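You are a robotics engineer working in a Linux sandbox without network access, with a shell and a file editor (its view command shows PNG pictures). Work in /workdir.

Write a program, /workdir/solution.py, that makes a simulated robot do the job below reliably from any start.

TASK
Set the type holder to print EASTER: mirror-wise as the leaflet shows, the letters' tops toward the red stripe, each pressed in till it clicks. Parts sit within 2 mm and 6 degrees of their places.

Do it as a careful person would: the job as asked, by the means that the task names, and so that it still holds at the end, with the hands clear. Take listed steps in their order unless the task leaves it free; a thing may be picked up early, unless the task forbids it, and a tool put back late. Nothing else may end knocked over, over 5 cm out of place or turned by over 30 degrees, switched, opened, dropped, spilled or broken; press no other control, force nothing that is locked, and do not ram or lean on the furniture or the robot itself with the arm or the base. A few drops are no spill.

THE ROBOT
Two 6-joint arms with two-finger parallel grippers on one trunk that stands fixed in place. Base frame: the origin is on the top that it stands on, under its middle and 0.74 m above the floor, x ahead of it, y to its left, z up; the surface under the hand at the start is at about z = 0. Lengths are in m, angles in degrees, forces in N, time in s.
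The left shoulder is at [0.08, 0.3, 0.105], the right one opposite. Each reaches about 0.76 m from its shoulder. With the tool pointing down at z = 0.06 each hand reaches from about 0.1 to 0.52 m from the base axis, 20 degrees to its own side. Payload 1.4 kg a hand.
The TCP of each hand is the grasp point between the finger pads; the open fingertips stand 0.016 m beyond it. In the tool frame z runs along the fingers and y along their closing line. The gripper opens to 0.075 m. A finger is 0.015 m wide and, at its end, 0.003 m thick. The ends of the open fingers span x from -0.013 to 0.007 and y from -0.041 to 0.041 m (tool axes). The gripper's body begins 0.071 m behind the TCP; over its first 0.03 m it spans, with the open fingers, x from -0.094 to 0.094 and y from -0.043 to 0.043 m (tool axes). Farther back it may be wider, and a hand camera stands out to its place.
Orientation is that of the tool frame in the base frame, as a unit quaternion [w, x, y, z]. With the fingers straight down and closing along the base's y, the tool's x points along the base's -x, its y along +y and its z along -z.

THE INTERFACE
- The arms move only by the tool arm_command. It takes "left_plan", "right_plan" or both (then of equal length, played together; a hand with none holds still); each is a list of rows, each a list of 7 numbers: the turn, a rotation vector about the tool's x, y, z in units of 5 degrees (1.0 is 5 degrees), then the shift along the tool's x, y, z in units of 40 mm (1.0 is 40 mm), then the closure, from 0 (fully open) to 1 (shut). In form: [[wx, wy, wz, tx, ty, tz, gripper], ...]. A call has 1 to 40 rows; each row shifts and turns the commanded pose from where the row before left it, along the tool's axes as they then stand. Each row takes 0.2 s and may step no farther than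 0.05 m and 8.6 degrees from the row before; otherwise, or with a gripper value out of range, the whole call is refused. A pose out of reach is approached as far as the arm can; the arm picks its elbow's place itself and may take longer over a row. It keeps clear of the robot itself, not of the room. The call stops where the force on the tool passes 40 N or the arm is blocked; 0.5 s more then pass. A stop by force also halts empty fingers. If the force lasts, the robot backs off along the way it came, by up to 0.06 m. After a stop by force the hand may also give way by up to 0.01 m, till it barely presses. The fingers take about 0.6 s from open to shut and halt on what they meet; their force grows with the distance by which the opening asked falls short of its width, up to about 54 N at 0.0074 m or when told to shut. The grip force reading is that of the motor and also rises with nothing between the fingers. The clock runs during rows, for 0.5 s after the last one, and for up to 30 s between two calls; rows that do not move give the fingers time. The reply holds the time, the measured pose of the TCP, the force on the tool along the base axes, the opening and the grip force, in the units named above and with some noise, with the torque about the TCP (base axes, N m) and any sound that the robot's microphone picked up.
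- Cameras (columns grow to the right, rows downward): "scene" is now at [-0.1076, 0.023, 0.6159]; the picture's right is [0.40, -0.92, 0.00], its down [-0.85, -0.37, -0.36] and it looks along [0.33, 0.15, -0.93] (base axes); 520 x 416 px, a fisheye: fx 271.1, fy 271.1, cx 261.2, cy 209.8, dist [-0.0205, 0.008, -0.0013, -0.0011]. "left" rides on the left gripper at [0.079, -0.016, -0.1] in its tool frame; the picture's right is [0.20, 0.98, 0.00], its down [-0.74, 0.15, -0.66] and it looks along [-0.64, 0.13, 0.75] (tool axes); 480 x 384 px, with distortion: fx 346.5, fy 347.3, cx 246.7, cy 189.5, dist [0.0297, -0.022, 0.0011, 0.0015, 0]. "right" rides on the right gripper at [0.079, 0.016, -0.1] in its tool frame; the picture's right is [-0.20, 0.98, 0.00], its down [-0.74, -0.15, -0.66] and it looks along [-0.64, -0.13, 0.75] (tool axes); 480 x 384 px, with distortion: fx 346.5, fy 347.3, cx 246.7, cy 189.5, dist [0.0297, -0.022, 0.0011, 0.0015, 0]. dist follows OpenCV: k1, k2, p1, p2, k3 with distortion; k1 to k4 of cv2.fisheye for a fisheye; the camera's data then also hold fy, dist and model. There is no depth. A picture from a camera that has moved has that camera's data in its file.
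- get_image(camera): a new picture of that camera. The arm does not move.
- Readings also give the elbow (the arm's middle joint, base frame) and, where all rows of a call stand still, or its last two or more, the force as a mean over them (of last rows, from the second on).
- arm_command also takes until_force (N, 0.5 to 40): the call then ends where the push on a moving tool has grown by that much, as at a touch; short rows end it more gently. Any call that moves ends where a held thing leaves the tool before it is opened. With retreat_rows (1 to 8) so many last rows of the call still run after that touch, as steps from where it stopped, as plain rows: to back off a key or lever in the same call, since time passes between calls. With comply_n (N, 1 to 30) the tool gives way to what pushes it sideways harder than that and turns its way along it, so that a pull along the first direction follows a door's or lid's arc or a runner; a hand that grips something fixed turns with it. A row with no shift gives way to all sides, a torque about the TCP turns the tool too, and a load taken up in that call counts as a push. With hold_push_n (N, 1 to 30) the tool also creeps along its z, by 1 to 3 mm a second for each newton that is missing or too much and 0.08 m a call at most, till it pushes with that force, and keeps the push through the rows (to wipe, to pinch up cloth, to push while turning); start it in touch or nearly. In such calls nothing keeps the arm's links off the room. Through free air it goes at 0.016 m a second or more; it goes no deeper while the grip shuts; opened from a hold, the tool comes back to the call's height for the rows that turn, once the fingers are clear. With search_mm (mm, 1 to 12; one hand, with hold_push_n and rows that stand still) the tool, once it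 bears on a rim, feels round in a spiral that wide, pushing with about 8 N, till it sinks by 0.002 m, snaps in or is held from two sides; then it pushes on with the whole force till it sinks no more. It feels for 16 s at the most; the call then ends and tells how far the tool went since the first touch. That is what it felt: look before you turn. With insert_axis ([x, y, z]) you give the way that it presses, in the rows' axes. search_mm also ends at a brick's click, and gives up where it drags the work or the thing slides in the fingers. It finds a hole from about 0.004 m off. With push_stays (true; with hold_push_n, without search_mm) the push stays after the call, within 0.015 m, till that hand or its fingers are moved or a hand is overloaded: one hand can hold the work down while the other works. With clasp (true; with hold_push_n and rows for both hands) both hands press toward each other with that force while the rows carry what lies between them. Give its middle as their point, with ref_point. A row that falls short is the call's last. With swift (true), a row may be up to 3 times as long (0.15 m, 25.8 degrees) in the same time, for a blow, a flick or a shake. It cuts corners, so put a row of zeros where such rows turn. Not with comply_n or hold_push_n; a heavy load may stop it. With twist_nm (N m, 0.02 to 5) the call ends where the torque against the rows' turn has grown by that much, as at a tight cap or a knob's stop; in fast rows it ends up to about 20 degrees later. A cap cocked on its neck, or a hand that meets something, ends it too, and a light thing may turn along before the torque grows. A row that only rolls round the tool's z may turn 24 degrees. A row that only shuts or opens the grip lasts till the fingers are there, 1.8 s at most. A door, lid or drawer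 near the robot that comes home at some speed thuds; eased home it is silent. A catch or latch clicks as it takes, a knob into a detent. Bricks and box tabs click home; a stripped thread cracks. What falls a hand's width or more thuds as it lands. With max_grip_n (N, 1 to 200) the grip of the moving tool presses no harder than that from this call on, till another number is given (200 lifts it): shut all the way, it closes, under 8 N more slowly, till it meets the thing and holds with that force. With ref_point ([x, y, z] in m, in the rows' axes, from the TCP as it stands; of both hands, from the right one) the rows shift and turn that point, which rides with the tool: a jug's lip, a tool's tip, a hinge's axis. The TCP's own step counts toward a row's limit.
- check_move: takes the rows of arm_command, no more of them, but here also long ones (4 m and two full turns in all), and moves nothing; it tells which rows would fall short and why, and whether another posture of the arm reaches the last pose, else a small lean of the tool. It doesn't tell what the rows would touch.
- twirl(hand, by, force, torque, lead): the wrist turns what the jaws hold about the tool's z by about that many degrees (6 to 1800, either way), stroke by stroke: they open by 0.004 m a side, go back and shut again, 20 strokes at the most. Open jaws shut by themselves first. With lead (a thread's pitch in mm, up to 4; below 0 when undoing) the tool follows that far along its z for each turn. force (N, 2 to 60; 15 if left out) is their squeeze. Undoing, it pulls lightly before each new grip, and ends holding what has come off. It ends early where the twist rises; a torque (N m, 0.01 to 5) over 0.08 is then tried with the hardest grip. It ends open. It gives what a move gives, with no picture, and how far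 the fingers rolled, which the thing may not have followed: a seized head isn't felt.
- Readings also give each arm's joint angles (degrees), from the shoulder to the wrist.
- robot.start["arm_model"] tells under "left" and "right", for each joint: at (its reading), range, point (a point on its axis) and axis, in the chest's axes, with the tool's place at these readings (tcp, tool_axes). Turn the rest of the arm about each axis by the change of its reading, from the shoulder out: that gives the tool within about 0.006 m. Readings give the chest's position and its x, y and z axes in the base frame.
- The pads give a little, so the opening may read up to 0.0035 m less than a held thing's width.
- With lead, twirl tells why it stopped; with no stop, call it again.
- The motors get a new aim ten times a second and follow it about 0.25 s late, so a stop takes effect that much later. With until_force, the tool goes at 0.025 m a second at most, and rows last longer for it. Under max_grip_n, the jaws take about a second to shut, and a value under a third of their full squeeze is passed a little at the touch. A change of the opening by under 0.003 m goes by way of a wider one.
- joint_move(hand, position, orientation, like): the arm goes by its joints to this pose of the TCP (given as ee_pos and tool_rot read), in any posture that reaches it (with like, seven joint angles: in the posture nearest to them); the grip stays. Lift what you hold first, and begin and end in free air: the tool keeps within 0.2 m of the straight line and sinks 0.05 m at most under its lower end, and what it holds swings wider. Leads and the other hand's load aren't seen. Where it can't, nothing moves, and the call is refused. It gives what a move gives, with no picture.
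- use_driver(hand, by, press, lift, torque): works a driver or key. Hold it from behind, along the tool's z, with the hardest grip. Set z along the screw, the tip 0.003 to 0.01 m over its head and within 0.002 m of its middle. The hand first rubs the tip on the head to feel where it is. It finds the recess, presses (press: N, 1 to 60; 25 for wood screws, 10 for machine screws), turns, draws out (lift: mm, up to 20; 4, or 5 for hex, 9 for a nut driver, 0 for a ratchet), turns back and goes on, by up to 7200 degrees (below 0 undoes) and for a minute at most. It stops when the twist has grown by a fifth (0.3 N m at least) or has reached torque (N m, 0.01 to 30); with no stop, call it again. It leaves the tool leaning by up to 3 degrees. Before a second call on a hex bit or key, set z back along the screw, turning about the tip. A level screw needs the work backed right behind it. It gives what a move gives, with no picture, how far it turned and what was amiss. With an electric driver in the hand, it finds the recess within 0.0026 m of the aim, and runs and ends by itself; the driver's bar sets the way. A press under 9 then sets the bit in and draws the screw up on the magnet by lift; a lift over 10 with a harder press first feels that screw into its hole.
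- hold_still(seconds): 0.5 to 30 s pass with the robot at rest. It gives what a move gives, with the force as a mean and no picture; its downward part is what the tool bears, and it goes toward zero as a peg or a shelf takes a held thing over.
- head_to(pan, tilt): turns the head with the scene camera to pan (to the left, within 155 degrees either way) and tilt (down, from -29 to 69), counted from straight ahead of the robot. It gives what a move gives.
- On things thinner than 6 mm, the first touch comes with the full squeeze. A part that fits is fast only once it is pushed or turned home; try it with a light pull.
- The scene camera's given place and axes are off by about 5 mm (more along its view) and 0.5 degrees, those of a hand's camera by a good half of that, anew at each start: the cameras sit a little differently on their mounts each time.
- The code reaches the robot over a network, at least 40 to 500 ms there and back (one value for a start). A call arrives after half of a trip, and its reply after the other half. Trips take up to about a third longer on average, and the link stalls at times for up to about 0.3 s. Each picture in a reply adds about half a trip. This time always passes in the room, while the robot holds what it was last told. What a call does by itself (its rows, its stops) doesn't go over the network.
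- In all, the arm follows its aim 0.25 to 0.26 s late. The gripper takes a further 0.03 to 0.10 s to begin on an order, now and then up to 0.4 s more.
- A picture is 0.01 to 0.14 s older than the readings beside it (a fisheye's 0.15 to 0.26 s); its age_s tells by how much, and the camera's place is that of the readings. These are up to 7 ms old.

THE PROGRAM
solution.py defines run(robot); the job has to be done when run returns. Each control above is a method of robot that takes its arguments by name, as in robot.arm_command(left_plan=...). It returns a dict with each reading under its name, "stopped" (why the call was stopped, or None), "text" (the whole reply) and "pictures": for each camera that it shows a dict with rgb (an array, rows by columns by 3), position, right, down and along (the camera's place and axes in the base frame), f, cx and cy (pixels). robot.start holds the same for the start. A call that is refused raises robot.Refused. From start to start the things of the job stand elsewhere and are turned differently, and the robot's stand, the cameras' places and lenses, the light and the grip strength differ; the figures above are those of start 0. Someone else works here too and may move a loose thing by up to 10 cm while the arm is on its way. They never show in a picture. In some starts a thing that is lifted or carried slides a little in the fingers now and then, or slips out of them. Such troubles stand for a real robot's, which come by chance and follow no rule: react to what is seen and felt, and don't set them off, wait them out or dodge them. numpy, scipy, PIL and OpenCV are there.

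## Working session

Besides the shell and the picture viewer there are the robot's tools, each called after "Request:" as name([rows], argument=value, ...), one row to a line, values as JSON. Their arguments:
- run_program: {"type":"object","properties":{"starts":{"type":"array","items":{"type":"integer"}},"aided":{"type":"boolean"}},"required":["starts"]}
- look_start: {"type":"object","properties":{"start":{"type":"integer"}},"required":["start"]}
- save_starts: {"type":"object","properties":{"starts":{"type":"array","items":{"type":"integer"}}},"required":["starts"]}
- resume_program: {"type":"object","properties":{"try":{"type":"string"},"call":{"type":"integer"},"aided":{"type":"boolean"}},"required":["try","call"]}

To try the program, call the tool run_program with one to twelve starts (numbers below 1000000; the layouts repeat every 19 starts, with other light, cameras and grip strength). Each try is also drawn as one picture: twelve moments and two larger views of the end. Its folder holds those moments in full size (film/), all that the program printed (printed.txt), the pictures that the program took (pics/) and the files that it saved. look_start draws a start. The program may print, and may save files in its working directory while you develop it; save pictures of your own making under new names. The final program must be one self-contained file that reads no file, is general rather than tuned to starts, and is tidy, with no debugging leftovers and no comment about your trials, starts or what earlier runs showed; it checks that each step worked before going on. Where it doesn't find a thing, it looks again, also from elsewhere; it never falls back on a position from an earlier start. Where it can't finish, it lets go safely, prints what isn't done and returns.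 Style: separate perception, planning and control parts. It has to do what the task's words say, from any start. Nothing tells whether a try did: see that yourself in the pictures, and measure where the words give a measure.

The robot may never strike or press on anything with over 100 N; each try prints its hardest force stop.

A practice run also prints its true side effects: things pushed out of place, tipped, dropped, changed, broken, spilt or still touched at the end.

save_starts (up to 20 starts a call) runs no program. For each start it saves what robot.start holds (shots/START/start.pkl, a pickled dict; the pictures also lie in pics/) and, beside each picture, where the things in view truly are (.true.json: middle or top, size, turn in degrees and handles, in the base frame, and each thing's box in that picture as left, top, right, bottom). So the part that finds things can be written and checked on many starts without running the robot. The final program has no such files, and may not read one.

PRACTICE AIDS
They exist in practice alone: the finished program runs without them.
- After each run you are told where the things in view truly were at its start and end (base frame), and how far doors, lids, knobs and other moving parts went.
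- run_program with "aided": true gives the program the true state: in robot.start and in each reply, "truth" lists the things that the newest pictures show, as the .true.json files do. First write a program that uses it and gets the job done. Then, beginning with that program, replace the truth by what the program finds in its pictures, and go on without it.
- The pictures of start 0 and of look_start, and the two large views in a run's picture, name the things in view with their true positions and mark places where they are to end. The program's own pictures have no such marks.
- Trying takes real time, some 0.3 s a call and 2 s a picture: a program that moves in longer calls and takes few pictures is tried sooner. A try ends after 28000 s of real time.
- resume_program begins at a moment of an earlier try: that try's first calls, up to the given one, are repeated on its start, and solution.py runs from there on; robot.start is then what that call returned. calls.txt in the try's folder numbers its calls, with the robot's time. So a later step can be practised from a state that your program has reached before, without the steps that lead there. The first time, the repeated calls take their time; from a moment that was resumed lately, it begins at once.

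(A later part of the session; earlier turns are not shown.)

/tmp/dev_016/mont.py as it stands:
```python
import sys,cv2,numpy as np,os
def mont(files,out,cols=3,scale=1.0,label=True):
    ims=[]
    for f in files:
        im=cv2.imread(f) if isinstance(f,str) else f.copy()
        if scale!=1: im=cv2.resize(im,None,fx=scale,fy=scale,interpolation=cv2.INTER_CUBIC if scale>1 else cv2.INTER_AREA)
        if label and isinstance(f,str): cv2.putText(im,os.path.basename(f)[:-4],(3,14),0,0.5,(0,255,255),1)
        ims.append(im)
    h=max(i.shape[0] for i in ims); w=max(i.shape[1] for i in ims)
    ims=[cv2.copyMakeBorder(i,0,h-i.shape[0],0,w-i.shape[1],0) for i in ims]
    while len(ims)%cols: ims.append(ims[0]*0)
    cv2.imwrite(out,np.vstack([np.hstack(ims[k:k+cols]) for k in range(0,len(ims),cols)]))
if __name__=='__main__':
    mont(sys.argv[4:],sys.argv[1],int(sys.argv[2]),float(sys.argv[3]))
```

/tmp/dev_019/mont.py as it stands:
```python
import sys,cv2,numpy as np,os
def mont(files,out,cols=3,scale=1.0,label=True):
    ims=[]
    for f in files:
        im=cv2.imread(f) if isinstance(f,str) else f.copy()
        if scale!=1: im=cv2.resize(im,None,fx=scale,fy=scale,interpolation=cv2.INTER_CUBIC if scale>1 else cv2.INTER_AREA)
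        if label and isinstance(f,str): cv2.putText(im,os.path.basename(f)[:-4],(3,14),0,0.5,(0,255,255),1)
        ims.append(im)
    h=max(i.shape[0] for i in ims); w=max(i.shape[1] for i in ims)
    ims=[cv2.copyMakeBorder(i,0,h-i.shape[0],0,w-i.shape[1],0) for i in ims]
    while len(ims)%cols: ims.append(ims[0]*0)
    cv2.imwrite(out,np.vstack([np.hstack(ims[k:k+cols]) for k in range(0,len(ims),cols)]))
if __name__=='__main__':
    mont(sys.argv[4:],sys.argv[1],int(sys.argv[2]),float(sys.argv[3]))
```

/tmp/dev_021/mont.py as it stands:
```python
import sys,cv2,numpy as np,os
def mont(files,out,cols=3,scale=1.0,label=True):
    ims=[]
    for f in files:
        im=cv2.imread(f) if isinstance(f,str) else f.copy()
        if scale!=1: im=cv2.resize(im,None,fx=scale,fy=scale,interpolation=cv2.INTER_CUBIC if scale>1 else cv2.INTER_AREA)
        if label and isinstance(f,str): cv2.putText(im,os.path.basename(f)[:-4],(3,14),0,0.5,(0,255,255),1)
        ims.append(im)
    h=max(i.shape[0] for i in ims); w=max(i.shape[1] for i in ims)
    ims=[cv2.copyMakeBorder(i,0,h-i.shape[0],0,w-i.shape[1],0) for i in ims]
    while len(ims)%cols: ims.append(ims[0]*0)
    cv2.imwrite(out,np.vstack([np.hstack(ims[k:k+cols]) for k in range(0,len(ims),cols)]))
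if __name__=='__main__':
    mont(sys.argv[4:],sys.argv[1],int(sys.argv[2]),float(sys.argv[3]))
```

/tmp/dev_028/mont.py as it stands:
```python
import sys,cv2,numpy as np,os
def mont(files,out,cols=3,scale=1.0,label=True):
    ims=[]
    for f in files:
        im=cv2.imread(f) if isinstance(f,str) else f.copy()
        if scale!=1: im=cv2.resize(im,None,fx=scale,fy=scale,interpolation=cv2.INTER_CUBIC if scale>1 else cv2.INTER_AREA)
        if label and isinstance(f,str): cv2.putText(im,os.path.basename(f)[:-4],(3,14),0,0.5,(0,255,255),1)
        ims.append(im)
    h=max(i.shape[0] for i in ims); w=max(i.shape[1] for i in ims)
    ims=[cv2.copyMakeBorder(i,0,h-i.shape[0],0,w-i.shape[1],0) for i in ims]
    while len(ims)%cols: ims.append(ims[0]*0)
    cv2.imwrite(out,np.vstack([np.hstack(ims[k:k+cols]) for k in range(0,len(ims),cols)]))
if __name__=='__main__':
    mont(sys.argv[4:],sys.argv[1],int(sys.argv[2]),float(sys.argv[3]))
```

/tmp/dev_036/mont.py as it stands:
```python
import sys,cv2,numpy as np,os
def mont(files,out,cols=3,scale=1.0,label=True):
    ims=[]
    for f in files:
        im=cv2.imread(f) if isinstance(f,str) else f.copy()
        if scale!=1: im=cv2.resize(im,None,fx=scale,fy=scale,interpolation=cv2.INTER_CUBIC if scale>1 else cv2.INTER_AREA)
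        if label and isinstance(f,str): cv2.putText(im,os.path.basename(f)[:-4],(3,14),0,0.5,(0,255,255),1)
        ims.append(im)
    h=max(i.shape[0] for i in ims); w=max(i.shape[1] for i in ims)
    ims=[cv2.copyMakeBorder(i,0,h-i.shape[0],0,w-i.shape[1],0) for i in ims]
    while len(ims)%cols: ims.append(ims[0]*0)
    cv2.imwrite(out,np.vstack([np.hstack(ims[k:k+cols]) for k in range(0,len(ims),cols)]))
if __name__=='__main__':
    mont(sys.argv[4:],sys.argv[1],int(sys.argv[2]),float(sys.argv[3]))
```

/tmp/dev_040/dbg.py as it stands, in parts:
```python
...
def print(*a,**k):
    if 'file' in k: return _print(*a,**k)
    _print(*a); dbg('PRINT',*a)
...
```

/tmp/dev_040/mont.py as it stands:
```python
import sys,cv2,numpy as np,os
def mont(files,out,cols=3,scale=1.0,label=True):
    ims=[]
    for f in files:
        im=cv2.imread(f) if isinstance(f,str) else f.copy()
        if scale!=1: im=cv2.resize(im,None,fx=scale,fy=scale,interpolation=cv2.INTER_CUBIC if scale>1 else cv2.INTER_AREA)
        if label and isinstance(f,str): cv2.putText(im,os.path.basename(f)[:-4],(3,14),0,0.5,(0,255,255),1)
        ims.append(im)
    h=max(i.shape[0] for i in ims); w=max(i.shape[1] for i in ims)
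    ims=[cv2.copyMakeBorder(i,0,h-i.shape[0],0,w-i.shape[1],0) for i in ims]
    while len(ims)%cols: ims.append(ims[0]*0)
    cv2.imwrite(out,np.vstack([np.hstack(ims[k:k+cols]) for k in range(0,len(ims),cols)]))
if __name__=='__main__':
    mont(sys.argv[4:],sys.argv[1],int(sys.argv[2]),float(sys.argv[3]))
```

View /workdir/runs/037_start321/film.png

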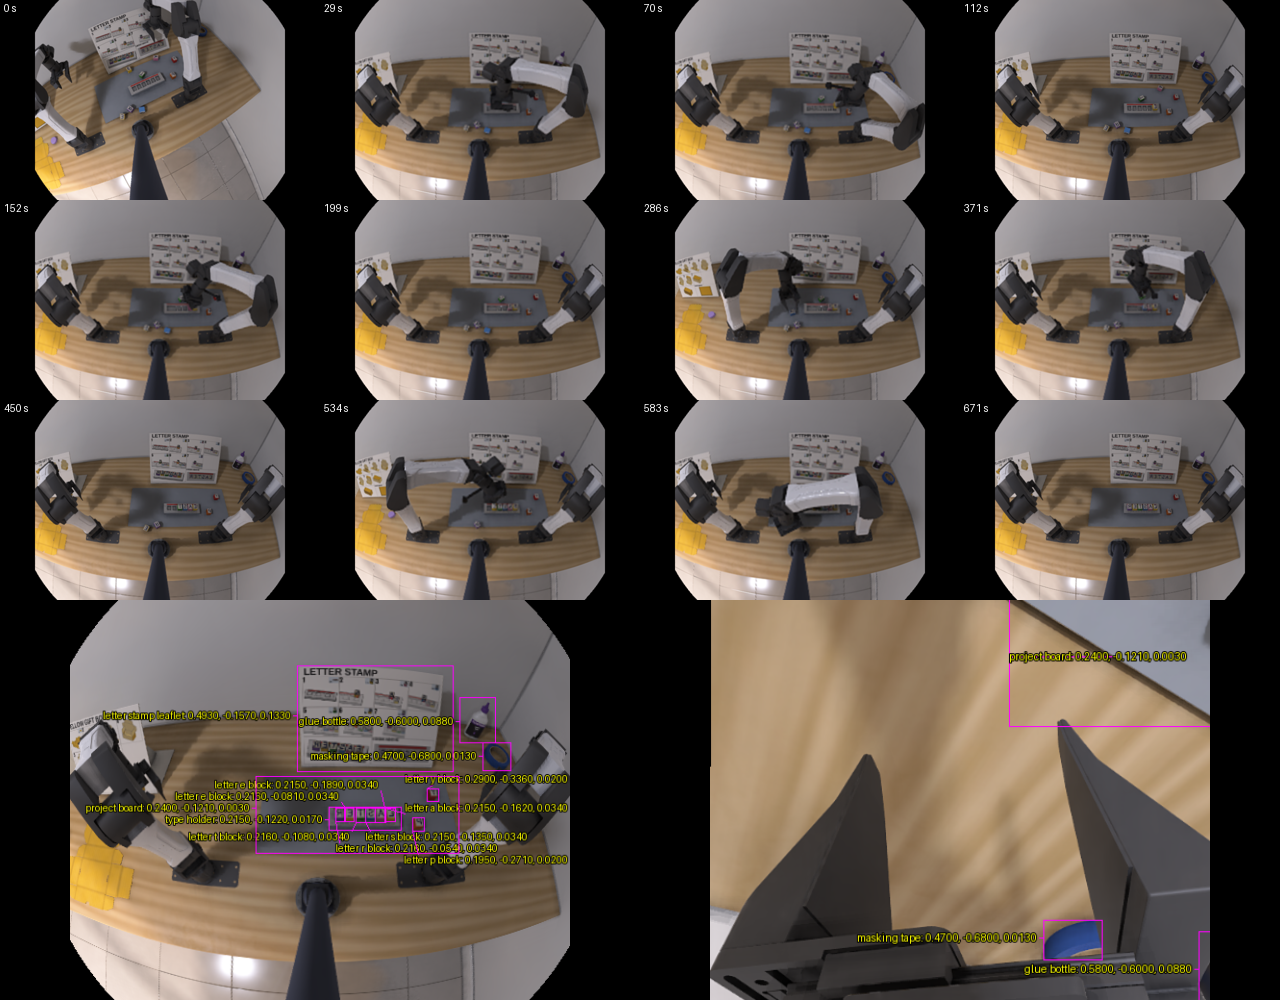

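Request:
run_program(starts=[323,324,325,326,327,328,329,330,331,332])

```text
start 323: the program ran to its end; ended at 572 s after 312 calls; force stops 0; side effects: none; picture: runs/040_start323/film.png
truly, at the start (base frame, m): letter e block middle [0.199, 0.233, 0.02], turned -18.0 degrees; letter a block middle [0.19, 0.088, 0.02], turned -138.0 degrees; letter s block middle [0.185, -0.109, 0.02], turned -142.0 degrees; letter t block middle [0.376, -0.135, 0.02], turned 75.0 degrees; letter e block middle [0.084, 0.041, 0.014], turned -96.0 degrees; letter r block middle [0.29, 0.152, 0.02], turned -53.0 degrees; letter y block middle [0.34, -0.235, 0.02], turned -90.0 degrees; letter p block middle [0.245, -0.17, 0.02], turned -90.0 degrees; letter stamp leaflet middle [0.557, 0.078, 0.133], turned -93.0 degrees; glue bottle middle [0.63, -0.5, 0.088], turned -110.0 degrees; project board middle [0.29, -0.02, 0.003], turned -90.0 degrees; type holder middle [0.265, -0.02, 0.017], turned -90.0 degrees; masking tape middle [0.52, -0.58, 0.013], turned 110.0 degrees; egg-shaped soap middle [0.22, 0.64, 0.009], turned -170.0 degrees
truly, at the end (base frame, m): letter e block middle [0.265, 0.02, 0.034], turned -91.0 degrees; letter a block middle [0.263, -0.061, 0.034], turned -91.0 degrees; letter s block middle [0.264, -0.034, 0.034], turned -91.0 degrees; letter t block middle [0.265, -0.007, 0.034], turned -92.0 degrees; letter e block middle [0.263, -0.088, 0.034], turned -92.0 degrees; letter r block middle [0.266, 0.047, 0.034], turned -92.0 degrees; letter y block middle [0.34, -0.235, 0.02], turned -90.0 degrees; letter p block middle [0.245, -0.17, 0.02], turned -90.0 degrees; masking tape middle [0.52, -0.58, 0.013], turned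 110.0 degrees; type holder middle [0.264, -0.02, 0.017], turned -91.0 degrees; project board middle [0.29, -0.02, 0.003], turned -90.0 degrees
EASTER is set: each letter clicked in and was seen in its slot.

start 324: the program ran to its end; ended at 949 s after 506 calls; force stops 0; side effects: none; picture: runs/040_start324/film.png
truly, at the start (base frame, m): letter e block middle [0.342, 0.241, 0.014], turned -134.0 degrees; letter a block middle [0.383, -0.062, 0.02], turned 34.0 degrees; letter s block middle [0.374, -0.014, 0.02], turned -17.0 degrees; letter t block middle [0.262, -0.063, 0.02], turned 179.0 degrees; letter e block middle [0.189, 0.051, 0.011], turned -163.0 degrees; letter r block middle [0.421, -0.109, 0.02], turned -88.0 degrees; letter y block middle [0.39, -0.285, 0.02], turned -90.0 degrees; letter p block middle [0.295, -0.22, 0.02], turned -90.0 degrees; project board middle [0.34, -0.07, 0.003], turned -90.0 degrees; type holder middle [0.315, -0.07, 0.017], turned -90.0 degrees; letter stamp leaflet middle [0.603, -0.114, 0.133], turned -87.0 degrees; egg-shaped soap middle [0.27, 0.59, 0.009], turned -170.0 degrees; glue bottle middle [0.68, -0.55, 0.088], turned -110.0 degrees; masking tape middle [0.57, -0.63, 0.013], turned 110.0 degrees
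truly, at the end (base frame, m): letter e block middle [0.315, -0.138, 0.034], turned -90.0 degrees; letter a block middle [0.315, -0.111, 0.034], turned -90.0 degrees; letter s block middle [0.315, -0.084, 0.034], turned 89.0 degrees; letter t block middle [0.315, -0.057, 0.034], turned -90.0 degrees; letter e block middle [0.315, -0.03, 0.034], turned -90.0 degrees; letter r block middle [0.315, -0.003, 0.034], turned -90.0 degrees; letter p block middle [0.295, -0.22, 0.02], turned -90.0 degrees; letter y block middle [0.39, -0.285, 0.02], turned -90.0 degrees; type holder middle [0.315, -0.07, 0.017], turned -90.0 degrees; project board middle [0.34, -0.07, 0.003], turned -90.0 degrees
Setback with the E: the E is not where it was
Setback with the E: the E is not where it was
EASTER is set: each letter clicked in and was seen in its slot.

start 325: the program ran to its end; ended at 570 s after 305 calls; force stops 0; side effects: none; picture: runs/040_start325/film.png
truly, at the start (base frame, m): letter e block middle [0.257, -0.169, 0.02], turned -151.0 degrees; letter a block middle [0.403, -0.083, 0.02], turned 67.0 degrees; letter s block middle [0.481, 0.171, 0.011], turned -142.0 degrees; letter t block middle [0.244, -0.036, 0.02], turned -79.0 degrees; letter e block middle [0.446, -0.273, 0.02], turned 108.0 degrees; letter r block middle [0.272, 0.02, 0.02], turned 175.0 degrees; letter y block middle [0.39, -0.335, 0.02], turned -90.0 degrees; letter p block middle [0.295, -0.27, 0.02], turned -90.0 degrees; project board middle [0.34, -0.12, 0.003], turned -90.0 degrees; type holder middle [0.315, -0.12, 0.017], turned -90.0 degrees; letter stamp leaflet middle [0.593, -0.176, 0.133], turned -93.0 degrees; egg-shaped soap middle [0.27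, 0.54, 0.009], turned -170.0 degrees; glue bottle middle [0.68, -0.6, 0.088], turned -110.0 degrees; masking tape middle [0.57, -0.68, 0.013], turned 110.0 degrees
truly, at the end (base frame, m): letter e block middle [0.315, -0.187, 0.034], turned -90.0 degrees; letter a block middle [0.315, -0.16, 0.034], turned -89.0 degrees; letter s block middle [0.315, -0.133, 0.034], turned -90.0 degrees; letter t block middle [0.315, -0.106, 0.034], turned -90.0 degrees; letter e block middle [0.315, -0.079, 0.034], turned -90.0 degrees; letter r block middle [0.315, -0.052, 0.034], turned -90.0 degrees; egg-shaped soap middle [0.27, 0.54, 0.009], turned -170.0 degrees; letter p block middle [0.295, -0.27, 0.02], turned -90.0 degrees; letter y block middle [0.39, -0.335, 0.02], turned -90.0 degrees; type holder middle [0.315, -0.12, 0.017], turned -90.0 degrees; project board middle [0.34, -0.12, 0.003], turned -90.0 degrees
EASTER is set: each letter clicked in and was seen in its slot.

start 326: the program ran to its end; ended at 550 s after 311 calls; force stops 0; side effects: none; picture: runs/040_start326/film.png
truly, at the start (base frame, m): letter e block middle [0.247, 0.107, 0.02], turned -70.0 degrees; letter a block middle [0.451, -0.292, 0.02], turned 148.0 degrees; letter s block middle [0.391, -0.185, 0.02], turned -101.0 degrees; letter t block middle [0.44, -0.038, 0.02], turned 154.0 degrees; letter e block middle [0.226, 0.157, 0.02], turned 106.0 degrees; letter r block middle [0.187, -0.134, 0.011], turned 165.0 degrees; letter y block middle [0.39, -0.335, 0.02], turned -90.0 degrees; letter p block middle [0.295, -0.27, 0.02], turned -90.0 degrees; project board middle [0.34, -0.12, 0.003], turned -90.0 degrees; type holder middle [0.315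, -0.12, 0.017], turned -90.0 degrees; letter stamp leaflet middle [0.609, -0.133, 0.133], turned -95.0 degrees; egg-shaped soap middle [0.27, 0.54, 0.009], turned -170.0 degrees; glue bottle middle [0.68, -0.6, 0.088], turned -110.0 degrees
truly, at the end (base frame, m): letter e block middle [0.316, -0.187, 0.034], turned -89.0 degrees; letter a block middle [0.316, -0.16, 0.034], turned -89.0 degrees; letter s block middle [0.316, -0.133, 0.034], turned -90.0 degrees; letter t block middle [0.316, -0.106, 0.034], turned -90.0 degrees; letter e block middle [0.316, -0.079, 0.034], turned -90.0 degrees; letter r block middle [0.316, -0.052, 0.034], turned -89.0 degrees; letter p block middle [0.295, -0.27, 0.02], turned -90.0 degrees; letter y block middle [0.39, -0.335, 0.02], turned -90.0 degrees; type holder middle [0.316, -0.12, 0.017], turned -90.0 degrees; project board middle [0.34, -0.12, 0.003], turned -90.0 degrees
EASTER is set: each letter clicked in and was seen in its slot.

start 327: the program ran to its end; ended at 645 s after 322 calls; force stops 0; side effects: none; picture: runs/040_start327/film.png
truly, at the start (base frame, m): letter e block middle [0.38, -0.159, 0.02], turned -91.0 degrees; letter a block middle [0.251, -0.229, 0.02], turned 50.0 degrees; letter s block middle [0.387, 0.224, 0.014], turned -75.0 degrees; letter t block middle [0.453, -0.145, 0.02], turned -9.0 degrees; letter e block middle [0.384, -0.078, 0.02], turned 110.0 degrees; letter r block middle [0.35, 0.138, 0.02], turned -115.0 degrees; letter y block middle [0.39, -0.285, 0.02], turned -90.0 degrees; letter p block middle [0.295, -0.22, 0.02], turned -90.0 degrees; letter stamp leaflet middle [0.595, -0.143, 0.133], turned -89.0 degrees; project board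 middle [0.34, -0.07, 0.003], turned -90.0 degrees; type holder middle [0.315, -0.07, 0.017], turned -90.0 degrees; egg-shaped soap middle [0.27, 0.59, 0.009], turned -170.0 degrees; glue bottle middle [0.68, -0.55, 0.088], turned -110.0 degrees; masking tape middle [0.57, -0.63, 0.013], turned 110.0 degrees
truly, at the end (base frame, m): letter e block middle [0.315, -0.029, 0.034], turned -90.0 degrees; letter a block middle [0.315, -0.11, 0.034], turned -90.0 degrees; letter s block middle [0.315, -0.083, 0.034], turned -90.0 degrees; letter t block middle [0.315, -0.056, 0.034], turned -89.0 degrees; letter e block middle [0.315, -0.137, 0.034], turned -90.0 degrees; letter r block middle [0.315, -0.002, 0.034], turned -90.0 degrees; letter p block middle [0.295, -0.22, 0.02], turned -90.0 degrees; letter y block middle [0.39, -0.285, 0.02], turned -90.0 degrees; type holder middle [0.315, -0.069, 0.017], turned -90.0 degrees; project board middle [0.34, -0.07, 0.003], turned -90.0 degrees
EASTER is set: each letter clicked in and was seen in its slot.

start 328: the program ran to its end; ended at 459 s after 252 calls; force stops 0; side effects: none; picture: runs/040_start328/film.png
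truly, at the start (base frame, m): letter e block middle [0.243, -0.095, 0.02], turned -160.0 degrees; letter a block middle [0.272, -0.367, 0.02], turned 89.0 degrees; letter s block middle [0.428, 0.137, 0.02], turned 28.0 degrees; letter t block middle [0.345, -0.263, 0.02], turned -81.0 degrees; letter e block middle [0.376, -0.133, 0.02], turned -48.0 degrees; letter r block middle [0.337, 0.142, 0.02], turned 81.0 degrees; letter y block middle [0.39, -0.335, 0.02], turned -90.0 degrees; letter p block middle [0.295, -0.27, 0.02], turned -90.0 degrees; project board middle [0.34, -0.12, 0.003], turned -90.0 degrees; type holder middle [0.315, -0.12, 0.017], turned -90.0 degrees; egg-shaped soap middle [0.27, 0.54, 0.009], turned -170.0 degrees; letter stamp leaflet middle [0.618, -0.075, 0.133], turned -87.0 degrees; glue bottle middle [0.68, -0.6, 0.088], turned -110.0 degrees
truly, at the end (base frame, m): letter e block middle [0.315, -0.079, 0.034], turned -90.0 degrees; letter a block middle [0.314, -0.16, 0.034], turned -91.0 degrees; letter s block middle [0.314, -0.133, 0.034], turned -91.0 degrees; letter t block middle [0.314, -0.106, 0.034], turned -90.0 degrees; letter e block middle [0.313, -0.187, 0.034], turned -91.0 degrees; letter r block middle [0.315, -0.052, 0.034], turned -91.0 degrees; egg-shaped soap middle [0.27, 0.54, 0.009], turned -170.0 degrees; letter p block middle [0.295, -0.27, 0.02], turned -90.0 degrees; letter y block middle [0.39, -0.335, 0.02], turned -90.0 degrees; type holder middle [0.314, -0.119, 0.017], turned -91.0 degrees; project board middle [0.34, -0.12, 0.003], turned -90.0 degrees
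EASTER is set: each letter clicked in and was seen in its slot.

start 329: the program ran to its end; ended at 468 s after 282 calls; force stops 0; side effects: none; picture: runs/040_start329/film.png
truly, at the start (base frame, m): letter e block middle [0.183, 0.086, 0.02], turned -60.0 degrees; letter a block middle [0.342, -0.149, 0.02], turned -16.0 degrees; letter s block middle [0.358, 0.039, 0.02], turned -160.0 degrees; letter t block middle [0.182, -0.164, 0.02], turned 148.0 degrees; letter e block middle [0.28, 0.116, 0.02], turned 126.0 degrees; letter r block middle [0.172, -0.044, 0.02], turned 129.0 degrees; letter y block middle [0.34, -0.235, 0.02], turned -90.0 degrees; letter p block middle [0.245, -0.17, 0.02], turned -90.0 degrees; letter stamp leaflet middle [0.556, -0.08, 0.133], turned -88.0 degrees; glue bottle middle [0.63, -0.5, 0.088], turned -110.0 degrees; project board middle [0.29, -0.02, 0.003], turned -90.0 degrees; type holder middle [0.265, -0.02, 0.017], turned -90.0 degrees; masking tape middle [0.52, -0.58, 0.013], turned 110.0 degrees; egg-shaped soap middle [0.22, 0.64, 0.009], turned -170.0 degrees
truly, at the end (base frame, m): letter e block middle [0.265, 0.02, 0.034], turned -89.0 degrees; letter a block middle [0.265, -0.061, 0.034], turned -89.0 degrees; letter s block middle [0.265, -0.034, 0.034], turned -89.0 degrees; letter t block middle [0.265, -0.007, 0.034], turned -89.0 degrees; letter e block middle [0.265, -0.088, 0.034], turned -90.0 degrees; letter r block middle [0.265, 0.047, 0.034], turned -90.0 degrees; letter y block middle [0.34, -0.235, 0.02], turned -90.0 degrees; letter p block middle [0.245, -0.17, 0.02], turned -90.0 degrees; masking tape middle [0.52, -0.58, 0.013], turned 110.0 degrees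; type holder middle [0.265, -0.02, 0.017], turned -90.0 degrees
Setback with the A: the A slipped out of the fingers
EASTER is set: each letter clicked in and was seen in its slot.

start 330: the program ran to its end; ended at 459 s after 254 calls; force stops 0; side effects: none; picture: runs/040_start330/film.png
truly, at the start (base frame, m): letter e block middle [0.382, 0.083, 0.02], turned 30.0 degrees; letter a block middle [0.37, -0.176, 0.02], turned 78.0 degrees; letter s block middle [0.374, -0.009, 0.02], turned -20.0 degrees; letter t block middle [0.368, -0.241, 0.02], turned -56.0 degrees; letter e block middle [0.374, -0.099, 0.02], turned -167.0 degrees; letter r block middle [0.427, 0.182, 0.016], turned 79.0 degrees; letter y block middle [0.34, -0.285, 0.02], turned -90.0 degrees; letter p block middle [0.245, -0.22, 0.02], turned -90.0 degrees; project board middle [0.29, -0.07, 0.003], turned -90.0 degrees; type holder middle [0.265, -0.07, 0.017], turned -90.0 degrees; letter stamp leaflet middle [0.556, -0.06, 0.133], turned -91.0 degrees; glue bottle middle [0.63, -0.55, 0.088], turned -110.0 degrees; egg-shaped soap middle [0.22, 0.59, 0.009], turned -170.0 degrees
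truly, at the end (base frame, m): letter e block middle [0.264, -0.028, 0.034], turned -92.0 degrees; letter a block middle [0.261, -0.109, 0.034], turned -92.0 degrees; letter s block middle [0.262, -0.082, 0.034], turned -91.0 degrees; letter t block middle [0.263, -0.055, 0.034], turned -92.0 degrees; letter e block middle [0.26, -0.136, 0.034], turned -92.0 degrees; letter r block middle [0.265, -0.001, 0.034], turned -93.0 degrees; letter y block middle [0.34, -0.285, 0.02], turned -90.0 degrees; letter p block middle [0.245, -0.22, 0.02], turned -90.0 degrees; type holder middle [0.263, -0.069, 0.017], turned -92.0 degrees; project board middle [0.29, -0.07, 0.003], turned -90.0 degrees; masking tape middle [0.52, -0.63, 0.013], turned 110.0 degrees
EASTER is set: each letter clicked in and was seen in its slot.

start 331: the program ran to its end; ended at 633 s after 355 calls; force stops 0; side effects: none; picture: runs/040_start331/film.png
truly, at the start (base frame, m): letter e block middle [0.191, 0.133, 0.02], turned 74.0 degrees; letter s block middle [0.34, -0.141, 0.02], turned -106.0 degrees; letter t block middle [0.15, -0.015, 0.011], turned 13.0 degrees; letter e block middle [0.217, 0.209, 0.014], turned 176.0 degrees; letter r block middle [0.377, 0.049, 0.02], turned 60.0 degrees; letter y block middle [0.34, -0.335, 0.02], turned -90.0 degrees; letter stamp leaflet middle [0.553, -0.191, 0.133], turned -90.0 degrees; letter p block middle [0.245, -0.27, 0.02], turned -90.0 degrees; project board middle [0.29, -0.12, 0.003], turned -90.0 degrees; type holder middle [0.265, -0.12, 0.017], turned -90.0 degrees; egg-shaped soap middle [0.22, 0.54, 0.009], turned -170.0 degrees; glue bottle middle [0.63, -0.6, 0.088], turned -110.0 degrees
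truly, at the end (base frame, m): letter e block middle [0.264, -0.187, 0.034], turned -91.0 degrees; letter a block middle [0.264, -0.16, 0.034], turned -90.0 degrees; letter s block middle [0.265, -0.133, 0.034], turned -90.0 degrees; letter t block middle [0.265, -0.106, 0.034], turned -90.0 degrees; letter e block middle [0.265, -0.079, 0.034], turned -90.0 degrees; letter r block middle [0.265, -0.052, 0.034], turned -91.0 degrees; letter p block middle [0.245, -0.27, 0.02], turned -90.0 degrees; letter y block middle [0.34, -0.335, 0.02], turned -90.0 degrees; type holder middle [0.265, -0.12, 0.017], turned -91.0 degrees; project board middle [0.29, -0.12, 0.003], turned -90.0 degrees; masking tape middle [0.52, -0.68, 0.013], turned 110.0 degrees; letter stamp leaflet middle [0.553, -0.191, 0.133], turned -90.0 degrees
Setback with the T: the fingers did not close on the T
EASTER is set: each letter clicked in and was seen in its slot.

start 332: the program ran to its end; ended at 461 s after 270 calls; force stops 0; side effects: none; picture: runs/040_start332/film.png
truly, at the start (base frame, m): letter e block middle [0.233, -0.194, 0.02], turned 173.0 degrees; letter a block middle [0.205, -0.297, 0.017], turned 121.0 degrees; letter s block middle [0.435, -0.188, 0.02], turned 87.0 degrees; letter e block middle [0.431, 0.04, 0.02], turned -137.0 degrees; letter r block middle [0.28, -0.005, 0.02], turned -8.0 degrees; project board middle [0.34, -0.22, 0.003], turned -90.0 degrees; type holder middle [0.315, -0.22, 0.017], turned -90.0 degrees; letter p block middle [0.295, -0.37, 0.02], turned -90.0 degrees; letter y block middle [0.39, -0.435, 0.02], turned -90.0 degrees; letter stamp leaflet middle [0.575, -0.28, 0.133], turned -91.0 degrees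; egg-shaped soap middle [0.27, 0.44, 0.009], turned -170.0 degrees
truly, at the end (base frame, m): letter e block middle [0.314, -0.287, 0.034], turned -90.0 degrees; letter a block middle [0.314, -0.26, 0.034], turned -90.0 degrees; letter s block middle [0.315, -0.233, 0.034], turned -90.0 degrees; letter t block middle [0.315, -0.206, 0.034], turned -90.0 degrees; letter e block middle [0.315, -0.179, 0.034], turned -90.0 degrees; letter r block middle [0.316, -0.152, 0.034], turned -90.0 degrees; egg-shaped soap middle [0.27, 0.44, 0.009], turned -170.0 degrees; letter p block middle [0.295, -0.37, 0.02], turned -90.0 degrees; letter y block middle [0.39, -0.435, 0.02], turned -90.0 degrees; type holder middle [0.315, -0.219, 0.017], turned -91.0 degrees; project board middle [0.34, -0.22, 0.003], turned -90.0 degrees; letter stamp leaflet middle [0.575, -0.28, 0.133], turned -91.0 degrees
Setback with the T: the T is not where it was
EASTER is set: each letter clicked in and was seen in its slot.
```

```bash
cd /workdir; cmp solution.py /tmp/solution_040.py && cmp solution.py runs/040_start332/solution.py && echo "clean build, unchanged"; ls -d runs/04*
```

```text
clean build, unchanged
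runs/040_start323
runs/040_start324
runs/040_start325
runs/040_start326
runs/040_start327
runs/040_start328
runs/040_start329
runs/040_start330
runs/040_start331
runs/040_start332
```

Request:
run_program(starts=[333,334,335,336,337,338,339,340,341])

```text
start 333: the program ran to its end; ended at 527 s after 297 calls; force stops 0; side effects: none; picture: runs/041_start333/film.png
truly, at the start (base frame, m): letter e block middle [0.352, 0.018, 0.02], turned 47.0 degrees; letter a block middle [0.248, -0.084, 0.02], turned 54.0 degrees; letter s block middle [0.386, -0.063, 0.02], turned -43.0 degrees; letter t block middle [0.142, -0.309, 0.014], turned 142.0 degrees; letter e block middle [0.228, 0.118, 0.018], turned 43.0 degrees; letter r block middle [0.346, 0.075, 0.02], turned 121.0 degrees; letter y block middle [0.39, -0.385, 0.02], turned -90.0 degrees; letter p block middle [0.295, -0.32, 0.02], turned -90.0 degrees; project board middle [0.34, -0.17, 0.003], turned -90.0 degrees; type holder middle [0.315, -0.17, 0.017], turned -90.0 degrees; letter stamp leaflet middle [0.582, -0.158, 0.133], turned -93.0 degrees
truly, at the end (base frame, m): letter e block middle [0.314, -0.238, 0.034], turned -90.0 degrees; letter a block middle [0.314, -0.211, 0.034], turned -91.0 degrees; letter s block middle [0.314, -0.184, 0.034], turned 89.0 degrees; letter t block middle [0.315, -0.157, 0.034], turned -90.0 degrees; letter e block middle [0.315, -0.13, 0.034], turned -90.0 degrees; letter r block middle [0.315, -0.103, 0.034], turned -90.0 degrees; egg-shaped soap middle [0.27, 0.49, 0.009], turned -170.0 degrees; letter p block middle [0.295, -0.32, 0.02], turned -90.0 degrees; letter y block middle [0.39, -0.385, 0.02], turned -90.0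 degrees; type holder middle [0.315, -0.17, 0.017], turned -90.0 degrees; project board middle [0.34, -0.17, 0.003], turned -90.0 degrees
EASTER is set: each letter clicked in and was seen in its slot.

start 334: the program ran to its end; ended at 425 s after 254 calls; force stops 0; side effects: none; picture: runs/041_start334/film.png
truly, at the start (base frame, m): letter e block middle [0.349, -0.068, 0.02], turned 102.0 degrees; letter a block middle [0.276, -0.185, 0.02], turned -67.0 degrees; letter s block middle [0.273, -0.008, 0.02], turned -16.0 degrees; letter t block middle [0.122, -0.098, 0.02], turned 138.0 degrees; letter e block middle [0.339, 0.075, 0.02], turned -35.0 degrees; letter r block middle [0.187, -0.001, 0.02], turned 103.0 degrees; letter stamp leaflet middle [0.493, -0.251, 0.133], turned -93.0 degrees; project board middle [0.24, -0.17, 0.003], turned -90.0 degrees; type holder middle [0.215, -0.17, 0.017], turned -90.0 degrees; letter y block middle [0.29, -0.385, 0.02], turned -90.0 degrees; letter p block middle [0.195, -0.32, 0.02], turned -90.0 degrees; egg-shaped soap middle [0.17, 0.49, 0.009], turned -170.0 degrees
truly, at the end (base frame, m): letter e block middle [0.215, -0.237, 0.034], turned -90.0 degrees; letter a block middle [0.215, -0.21, 0.034], turned -90.0 degrees; letter s block middle [0.215, -0.183, 0.034], turned 90.0 degrees; letter t block middle [0.215, -0.156, 0.034], turned -90.0 degrees; letter e block middle [0.216, -0.129, 0.034], turned -90.0 degrees; letter r block middle [0.216, -0.102, 0.034], turned -90.0 degrees; letter p block middle [0.195, -0.32, 0.02], turned -90.0 degrees; letter y block middle [0.29, -0.385, 0.02], turned -90.0 degrees; type holder middle [0.215, -0.169, 0.017], turned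 -90.0 degrees; project board middle [0.24, -0.17, 0.003], turned -90.0 degrees; letter stamp leaflet middle [0.493, -0.251, 0.133], turned -93.0 degrees; masking tape middle [0.47, -0.73, 0.013], turned 110.0 degrees
EASTER is set: each letter clicked in and was seen in its slot.

start 335: the program ran to its end; ended at 524 s after 318 calls; force stops 0; side effects: none; picture: runs/041_start335/film.png
truly, at the start (base frame, m): letter e block middle [0.433, -0.11, 0.02], turned -51.0 degrees; letter a block middle [0.173, 0.099, 0.014], turned 92.0 degrees; letter s block middle [0.225, 0.139, 0.02], turned 35.0 degrees; letter t block middle [0.444, 0.14, 0.02], turned -70.0 degrees; letter e block middle [0.247, -0.118, 0.02], turned -149.0 degrees; letter r block middle [0.414, 0.308, 0.02], turned 170.0 degrees; letter y block middle [0.39, -0.185, 0.02], turned -90.0 degrees; letter p block middle [0.295, -0.12, 0.02], turned -90.0 degrees; project board middle [0.34, 0.03, 0.003], turned -90.0 degrees; type holder middle [0.315, 0.03, 0.017], turned -90.0 degrees; masking tape middle [0.57, -0.53, 0.013], turned 110.0 degrees; glue bottle middle [0.68, -0.45, 0.088], turned -110.0 degrees; letter stamp leaflet middle [0.591, -0.003, 0.133], turned -93.0 degrees; egg-shaped soap middle [0.27, 0.69, 0.009], turned -170.0 degrees
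truly, at the end (base frame, m): letter e block middle [0.316, 0.07, 0.034], turned -89.0 degrees; letter a block middle [0.315, -0.011, 0.034], turned -90.0 degrees; letter s block middle [0.316, 0.016, 0.034], turned 91.0 degrees; letter t block middle [0.316, 0.043, 0.034], turned -90.0 degrees; letter e block middle [0.315, -0.038, 0.034], turned -90.0 degrees; letter r block middle [0.316, 0.097, 0.034], turned -90.0 degrees; letter y block middle [0.39, -0.185, 0.02], turned -90.0 degrees; letter p block middle [0.295, -0.12, 0.02], turned -90.0 degrees; type holder middle [0.316, 0.03, 0.017], turned -90.0 degrees; masking tape middle [0.57, -0.53, 0.013], turned 110.0 degrees; project board middle [0.34, 0.03, 0.003], turned -90.0 degrees
EASTER is set: each letter clicked in and was seen in its slot.

start 336: the program ran to its end; ended at 414 s after 250 calls; force stops 0; side effects: none; picture: runs/041_start336/film.png
truly, at the start (base frame, m): letter e block middle [0.185, -0.132, 0.02], turned -50.0 degrees; letter a block middle [0.156, -0.226, 0.017], turned -127.0 degrees; letter s block middle [0.384, -0.174, 0.02], turned -137.0 degrees; letter e block middle [0.353, -0.091, 0.02], turned 126.0 degrees; letter r block middle [0.185, 0.072, 0.02], turned -153.0 degrees; letter y block middle [0.34, -0.385, 0.02], turned -90.0 degrees; letter p block middle [0.245, -0.32, 0.02], turned -90.0 degrees; letter stamp leaflet middle [0.559, -0.186, 0.133], turned -97.0 degrees; project board middle [0.29, -0.17, 0.003], turned -90.0 degrees; type holder middle [0.265, -0.17, 0.017], turned -90.0 degrees; egg-shaped soap middle [0.22, 0.49, 0.009], turned -170.0 degrees; glue bottle middle [0.63, -0.65, 0.088], turned -110.0 degrees
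truly, at the end (base frame, m): letter e block middle [0.263, -0.237, 0.034], turned -91.0 degrees; letter a block middle [0.263, -0.21, 0.034], turned -90.0 degrees; letter s block middle [0.264, -0.183, 0.034], turned -91.0 degrees; letter t block middle [0.264, -0.156, 0.034], turned -91.0 degrees; letter e block middle [0.264, -0.129, 0.034], turned -90.0 degrees; letter r block middle [0.264, -0.102, 0.034], turned -90.0 degrees; egg-shaped soap middle [0.22, 0.49, 0.009], turned -170.0 degrees; letter p block middle [0.245, -0.32, 0.02], turned -90.0 degrees; letter y block middle [0.34, -0.385, 0.02], turned -90.0 degrees; type holder middle [0.264, -0.17, 0.017], turned -90.0 degrees; project board middle [0.29, -0.17, 0.003], turned -90.0 degrees
EASTER is set: each letter clicked in and was seen in its slot.

start 337: the program ran to its end; ended at 421 s after 260 calls; force stops 0; side effects: none; picture: runs/041_start337/film.png
truly, at the start (base frame, m): letter e block middle [0.439, -0.242, 0.02], turned -41.0 degrees; letter a block middle [0.418, -0.174, 0.02], turned 45.0 degrees; letter s block middle [0.305, 0.103, 0.02], turned 73.0 degrees; letter t block middle [0.378, -0.083, 0.02], turned 154.0 degrees; letter e block middle [0.388, -0.229, 0.02], turned -59.0 degrees; letter r block middle [0.433, 0.01, 0.02], turned 158.0 degrees; letter y block middle [0.39, -0.385, 0.02], turned -90.0 degrees; letter p block middle [0.295, -0.32, 0.02], turned -90.0 degrees; project board middle [0.34, -0.17, 0.003], turned -90.0 degrees; type holder middle [0.315, -0.17, 0.017], turned -90.0 degrees; letter stamp leaflet middle [0.6, -0.084, 0.133], turned -85.0 degrees
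truly, at the end (base frame, m): letter e block middle [0.314, -0.237, 0.034], turned -91.0 degrees; letter a block middle [0.315, -0.21, 0.034], turned -90.0 degrees; letter s block middle [0.315, -0.183, 0.034], turned 90.0 degrees; letter t block middle [0.315, -0.156, 0.034], turned -90.0 degrees; letter e block middle [0.315, -0.129, 0.034], turned -91.0 degrees; letter r block middle [0.315, -0.102, 0.034], turned -90.0 degrees; egg-shaped soap middle [0.27, 0.49, 0.009], turned -170.0 degrees; letter p block middle [0.295, -0.32, 0.02], turned -90.0 degrees; letter y block middle [0.39, -0.385, 0.02], turned -90.0 degrees; type holder middle [0.315, -0.169, 0.017], turned -90.0 degrees; project board middle [0.34, -0.17, 0.003], turned -90.0 degrees
EASTER is set: each letter clicked in and was seen in its slot.

start 338: the program ran to its end; ended at 572 s after 285 calls; force stops 0; side effects: none; picture: runs/041_start338/film.png
truly, at the start (base frame, m): letter e block middle [0.394, 0.152, 0.014], turned 144.0 degrees; letter s block middle [0.185, -0.174, 0.02], turned 68.0 degrees; letter t block middle [0.345, -0.2, 0.02], turned -19.0 degrees; letter e block middle [0.078, -0.15, 0.014], turned -26.0 degrees; letter r block middle [0.389, -0.126, 0.02], turned 170.0 degrees; letter y block middle [0.34, -0.385, 0.02], turned -90.0 degrees; letter p block middle [0.245, -0.32, 0.02], turned -90.0 degrees; project board middle [0.29, -0.17, 0.003], turned -90.0 degrees; type holder middle [0.265, -0.17, 0.017], turned -90.0 degrees; letter stamp leaflet middle [0.553, -0.072, 0.133], turned -88.0 degrees; egg-shaped soap middle [0.22, 0.49, 0.009], turned -170.0 degrees; glue bottle middle [0.63, -0.65, 0.088], turned -110.0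 degrees
truly, at the end (base frame, m): letter e block middle [0.265, -0.129, 0.034], turned -90.0 degrees; letter a block middle [0.265, -0.21, 0.034], turned -90.0 degrees; letter s block middle [0.265, -0.183, 0.034], turned 89.0 degrees; letter t block middle [0.265, -0.156, 0.034], turned -90.0 degrees; letter e block middle [0.265, -0.237, 0.034], turned -90.0 degrees; letter r block middle [0.266, -0.102, 0.034], turned -90.0 degrees; egg-shaped soap middle [0.22, 0.49, 0.009], turned -170.0 degrees; letter p block middle [0.245, -0.32, 0.02], turned -90.0 degrees; letter y block middle [0.34, -0.385, 0.02], turned -90.0 degrees; type holder middle [0.265, -0.169, 0.017], turned -90.0 degrees; project board middle [0.29, -0.17, 0.003], turned -90.0 degrees
EASTER is set: each letter clicked in and was seen in its slot.

start 339: the program ran to its end; ended at 510 s after 237 calls; force stops 0; side effects: none; picture: runs/041_start339/film.png
truly, at the start (base frame, m): letter e block middle [0.352, 0.04, 0.02], turned -82.0 degrees; letter a block middle [0.349, -0.113, 0.02], turned -75.0 degrees; letter s block middle [0.353, -0.299, 0.02], turned 120.0 degrees; letter t block middle [0.382, -0.225, 0.02], turned 131.0 degrees; letter e block middle [0.207, -0.188, 0.02], turned -85.0 degrees; letter r block middle [0.205, 0.104, 0.014], turned 2.0 degrees; letter stamp leaflet middle [0.553, -0.227, 0.133], turned -85.0 degrees; project board middle [0.29, -0.22, 0.003], turned -90.0 degrees; letter y block middle [0.34, -0.435, 0.02], turned -90.0 degrees; type holder middle [0.265, -0.22, 0.017], turned -90.0 degrees; letter p block middle [0.245, -0.37, 0.02], turned -90.0 degrees
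truly, at the end (base frame, m): letter e block middle [0.266, -0.18, 0.034], turned -90.0 degrees; letter a block middle [0.266, -0.261, 0.034], turned -90.0 degrees; letter s block middle [0.266, -0.234, 0.034], turned -90.0 degrees; letter t block middle [0.266, -0.207, 0.034], turned -90.0 degrees; letter e block middle [0.265, -0.288, 0.034], turned -90.0 degrees; letter r block middle [0.266, -0.153, 0.034], turned -90.0 degrees; egg-shaped soap middle [0.22, 0.44, 0.009], turned -170.0 degrees; letter p block middle [0.245, -0.37, 0.02], turned -90.0 degrees; letter y block middle [0.34, -0.435, 0.02], turned -90.0 degrees; type holder middle [0.266, -0.22, 0.017], turned -90.0 degrees; project board middle [0.29, -0.22, 0.003], turned -90.0 degrees; letter stamp leaflet middle [0.553, -0.227, 0.133], turned -85.0 degrees
Setback with the A: the fingers did not close on the A
EASTER is set: each letter clicked in and was seen in its slot.

start 340: the program ran to its end; ended at 681 s after 347 calls; force stops 0; side effects: none; picture: runs/041_start340/film.png
truly, at the start (base frame, m): letter e block middle [0.109, 0.061, 0.017], turned -116.0 degrees; letter a block middle [0.351, -0.244, 0.02], turned 148.0 degrees; letter s block middle [0.098, -0.041, 0.011], turned 164.0 degrees; letter t block middle [0.277, -0.123, 0.02], turned 31.0 degrees; letter e block middle [0.348, -0.071, 0.02], turned 96.0 degrees; letter r block middle [0.125, 0.009, 0.02], turned 119.0 degrees; letter y block middle [0.29, -0.335, 0.02], turned -90.0 degrees; letter stamp leaflet middle [0.493, -0.157, 0.133], turned -89.0 degrees; letter p block middle [0.195, -0.27, 0.02], turned -90.0 degrees; project board middle [0.24, -0.12, 0.003], turned -90.0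 degrees; type holder middle [0.215, -0.12, 0.017], turned -90.0 degrees; egg-shaped soap middle [0.17, 0.54, 0.009], turned -170.0 degrees; glue bottle middle [0.58, -0.6, 0.088], turned -110.0 degrees; masking tape middle [0.47, -0.68, 0.013], turned 110.0 degrees
truly, at the end (base frame, m): letter e block middle [0.216, -0.078, 0.034], turned -91.0 degrees; letter a block middle [0.215, -0.159, 0.034], turned -91.0 degrees; letter s block middle [0.215, -0.132, 0.034], turned 89.0 degrees; letter t block middle [0.215, -0.105, 0.034], turned -91.0 degrees; letter e block middle [0.214, -0.186, 0.034], turned -91.0 degrees; letter r block middle [0.216, -0.051, 0.034], turned -90.0 degrees; letter y block middle [0.29, -0.335, 0.02], turned -90.0 degrees; letter p block middle [0.195, -0.27, 0.02], turned -90.0 degrees; type holder middle [0.215, -0.119, 0.017], turned -91.0 degrees; project board middle [0.24, -0.12, 0.003], turned -90.0 degrees; masking tape middle [0.47, -0.68, 0.013], turned 110.0 degrees; letter stamp leaflet middle [0.493, -0.157, 0.133], turned -89.0 degrees; glue bottle middle [0.58, -0.6, 0.088], turned -110.0 degrees
EASTER is set: each letter clicked in and was seen in its slot.

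start 341: the program ran to its end; ended at 382 s after 229 calls; force stops 0; side effects: none; picture: runs/041_start341/film.png
truly, at the start (base frame, m): letter e block middle [0.204, 0.159, 0.014], turned 7.0 degrees; letter a block middle [0.377, -0.064, 0.02], turned 77.0 degrees; letter s block middle [0.241, -0.155, 0.02], turned -96.0 degrees; letter t block middle [0.377, -0.274, 0.02], turned -126.0 degrees; letter e block middle [0.24, -0.254, 0.02], turned 126.0 degrees; letter r block middle [0.239, -0.043, 0.02], turned -136.0 degrees; letter y block middle [0.39, -0.385, 0.02], turned -90.0 degrees; letter p block middle [0.295, -0.32, 0.02], turned -90.0 degrees; project board middle [0.34, -0.17, 0.003], turned -90.0 degrees; type holder middle [0.315, -0.17, 0.017], turned -90.0 degrees; letter stamp leaflet middle [0.597, -0.047, 0.133], turned -90.0 degrees
truly, at the end (base frame, m): letter e block middle [0.315, -0.129, 0.034], turned -90.0 degrees; letter a block middle [0.314, -0.21, 0.034], turned -91.0 degrees; letter s block middle [0.314, -0.183, 0.034], turned -91.0 degrees; letter t block middle [0.315, -0.156, 0.034], turned -91.0 degrees; letter e block middle [0.314, -0.237, 0.034], turned -90.0 degrees; letter r block middle [0.315, -0.102, 0.034], turned -90.0 degrees; egg-shaped soap middle [0.27, 0.49, 0.009], turned -170.0 degrees; letter p block middle [0.295, -0.32, 0.02], turned -90.0 degrees; letter y block middle [0.39, -0.385, 0.02], turned -90.0 degrees; type holder middle [0.315, -0.17, 0.017], turned -91.0 degrees; project board middle [0.34, -0.17, 0.003], turned -90.0 degrees
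EASTER is set: each letter clicked in and was seen in its slot.
```

```bash
cd /workdir; cmp solution.py runs/041_start341/solution.py && cmp solution.py runs/040_start323/solution.py && echo "same as tested"; awk 'length>120' solution.py | wc -l; grep -nE "open\(|pickle|truth|dbg|imread|imwrite|np\.load|np\.save" solution.py; python3 - <<'EOF'
import ast,re
s=open('/workdir/solution.py').read(); t=ast.parse(s)
names=[n.name for n in ast.walk(t) if isinstance(n,(ast.FunctionDef,ast.ClassDef))]+[x.id for n in t.body if isinstance(n,ast.Assign) for g in n.targets for x in ast.walk(g) if isinstance(x,ast.Name)]
print('unused:',[n for n in names if not n.startswith('__') and len(re.findall(r'\b'+n+r'\b',s))<2])
EOF
grep -H Setback runs/04[01]_*/printed.txt; a=$(ls runs/040_start330/pics/*_right.png runs/040_start330/pics/*_left.png | sort -t/ -k4 -n | tail -1); b=$(ls runs/041_start341/pics/*_right.png runs/041_start341/pics/*_left.png | sort -t/ -k4 -n | tail -1); python3 dev/mont.py view/m.png 2 1.3 $a $b
```

```text
same as tested
0
unused: []
runs/040_start324/printed.txt:Setback with the E: the E is not where it was
runs/040_start324/printed.txt:Setback with the E: the E is not where it was
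runs/040_start329/printed.txt:Setback with the A: the A slipped out of the fingers
runs/040_start331/printed.txt:Setback with the T: the fingers did not close on the T
runs/040_start332/printed.txt:Setback with the T: the T is not where it was
runs/041_start339/printed.txt:Setback with the A: the fingers did not close on the A
```

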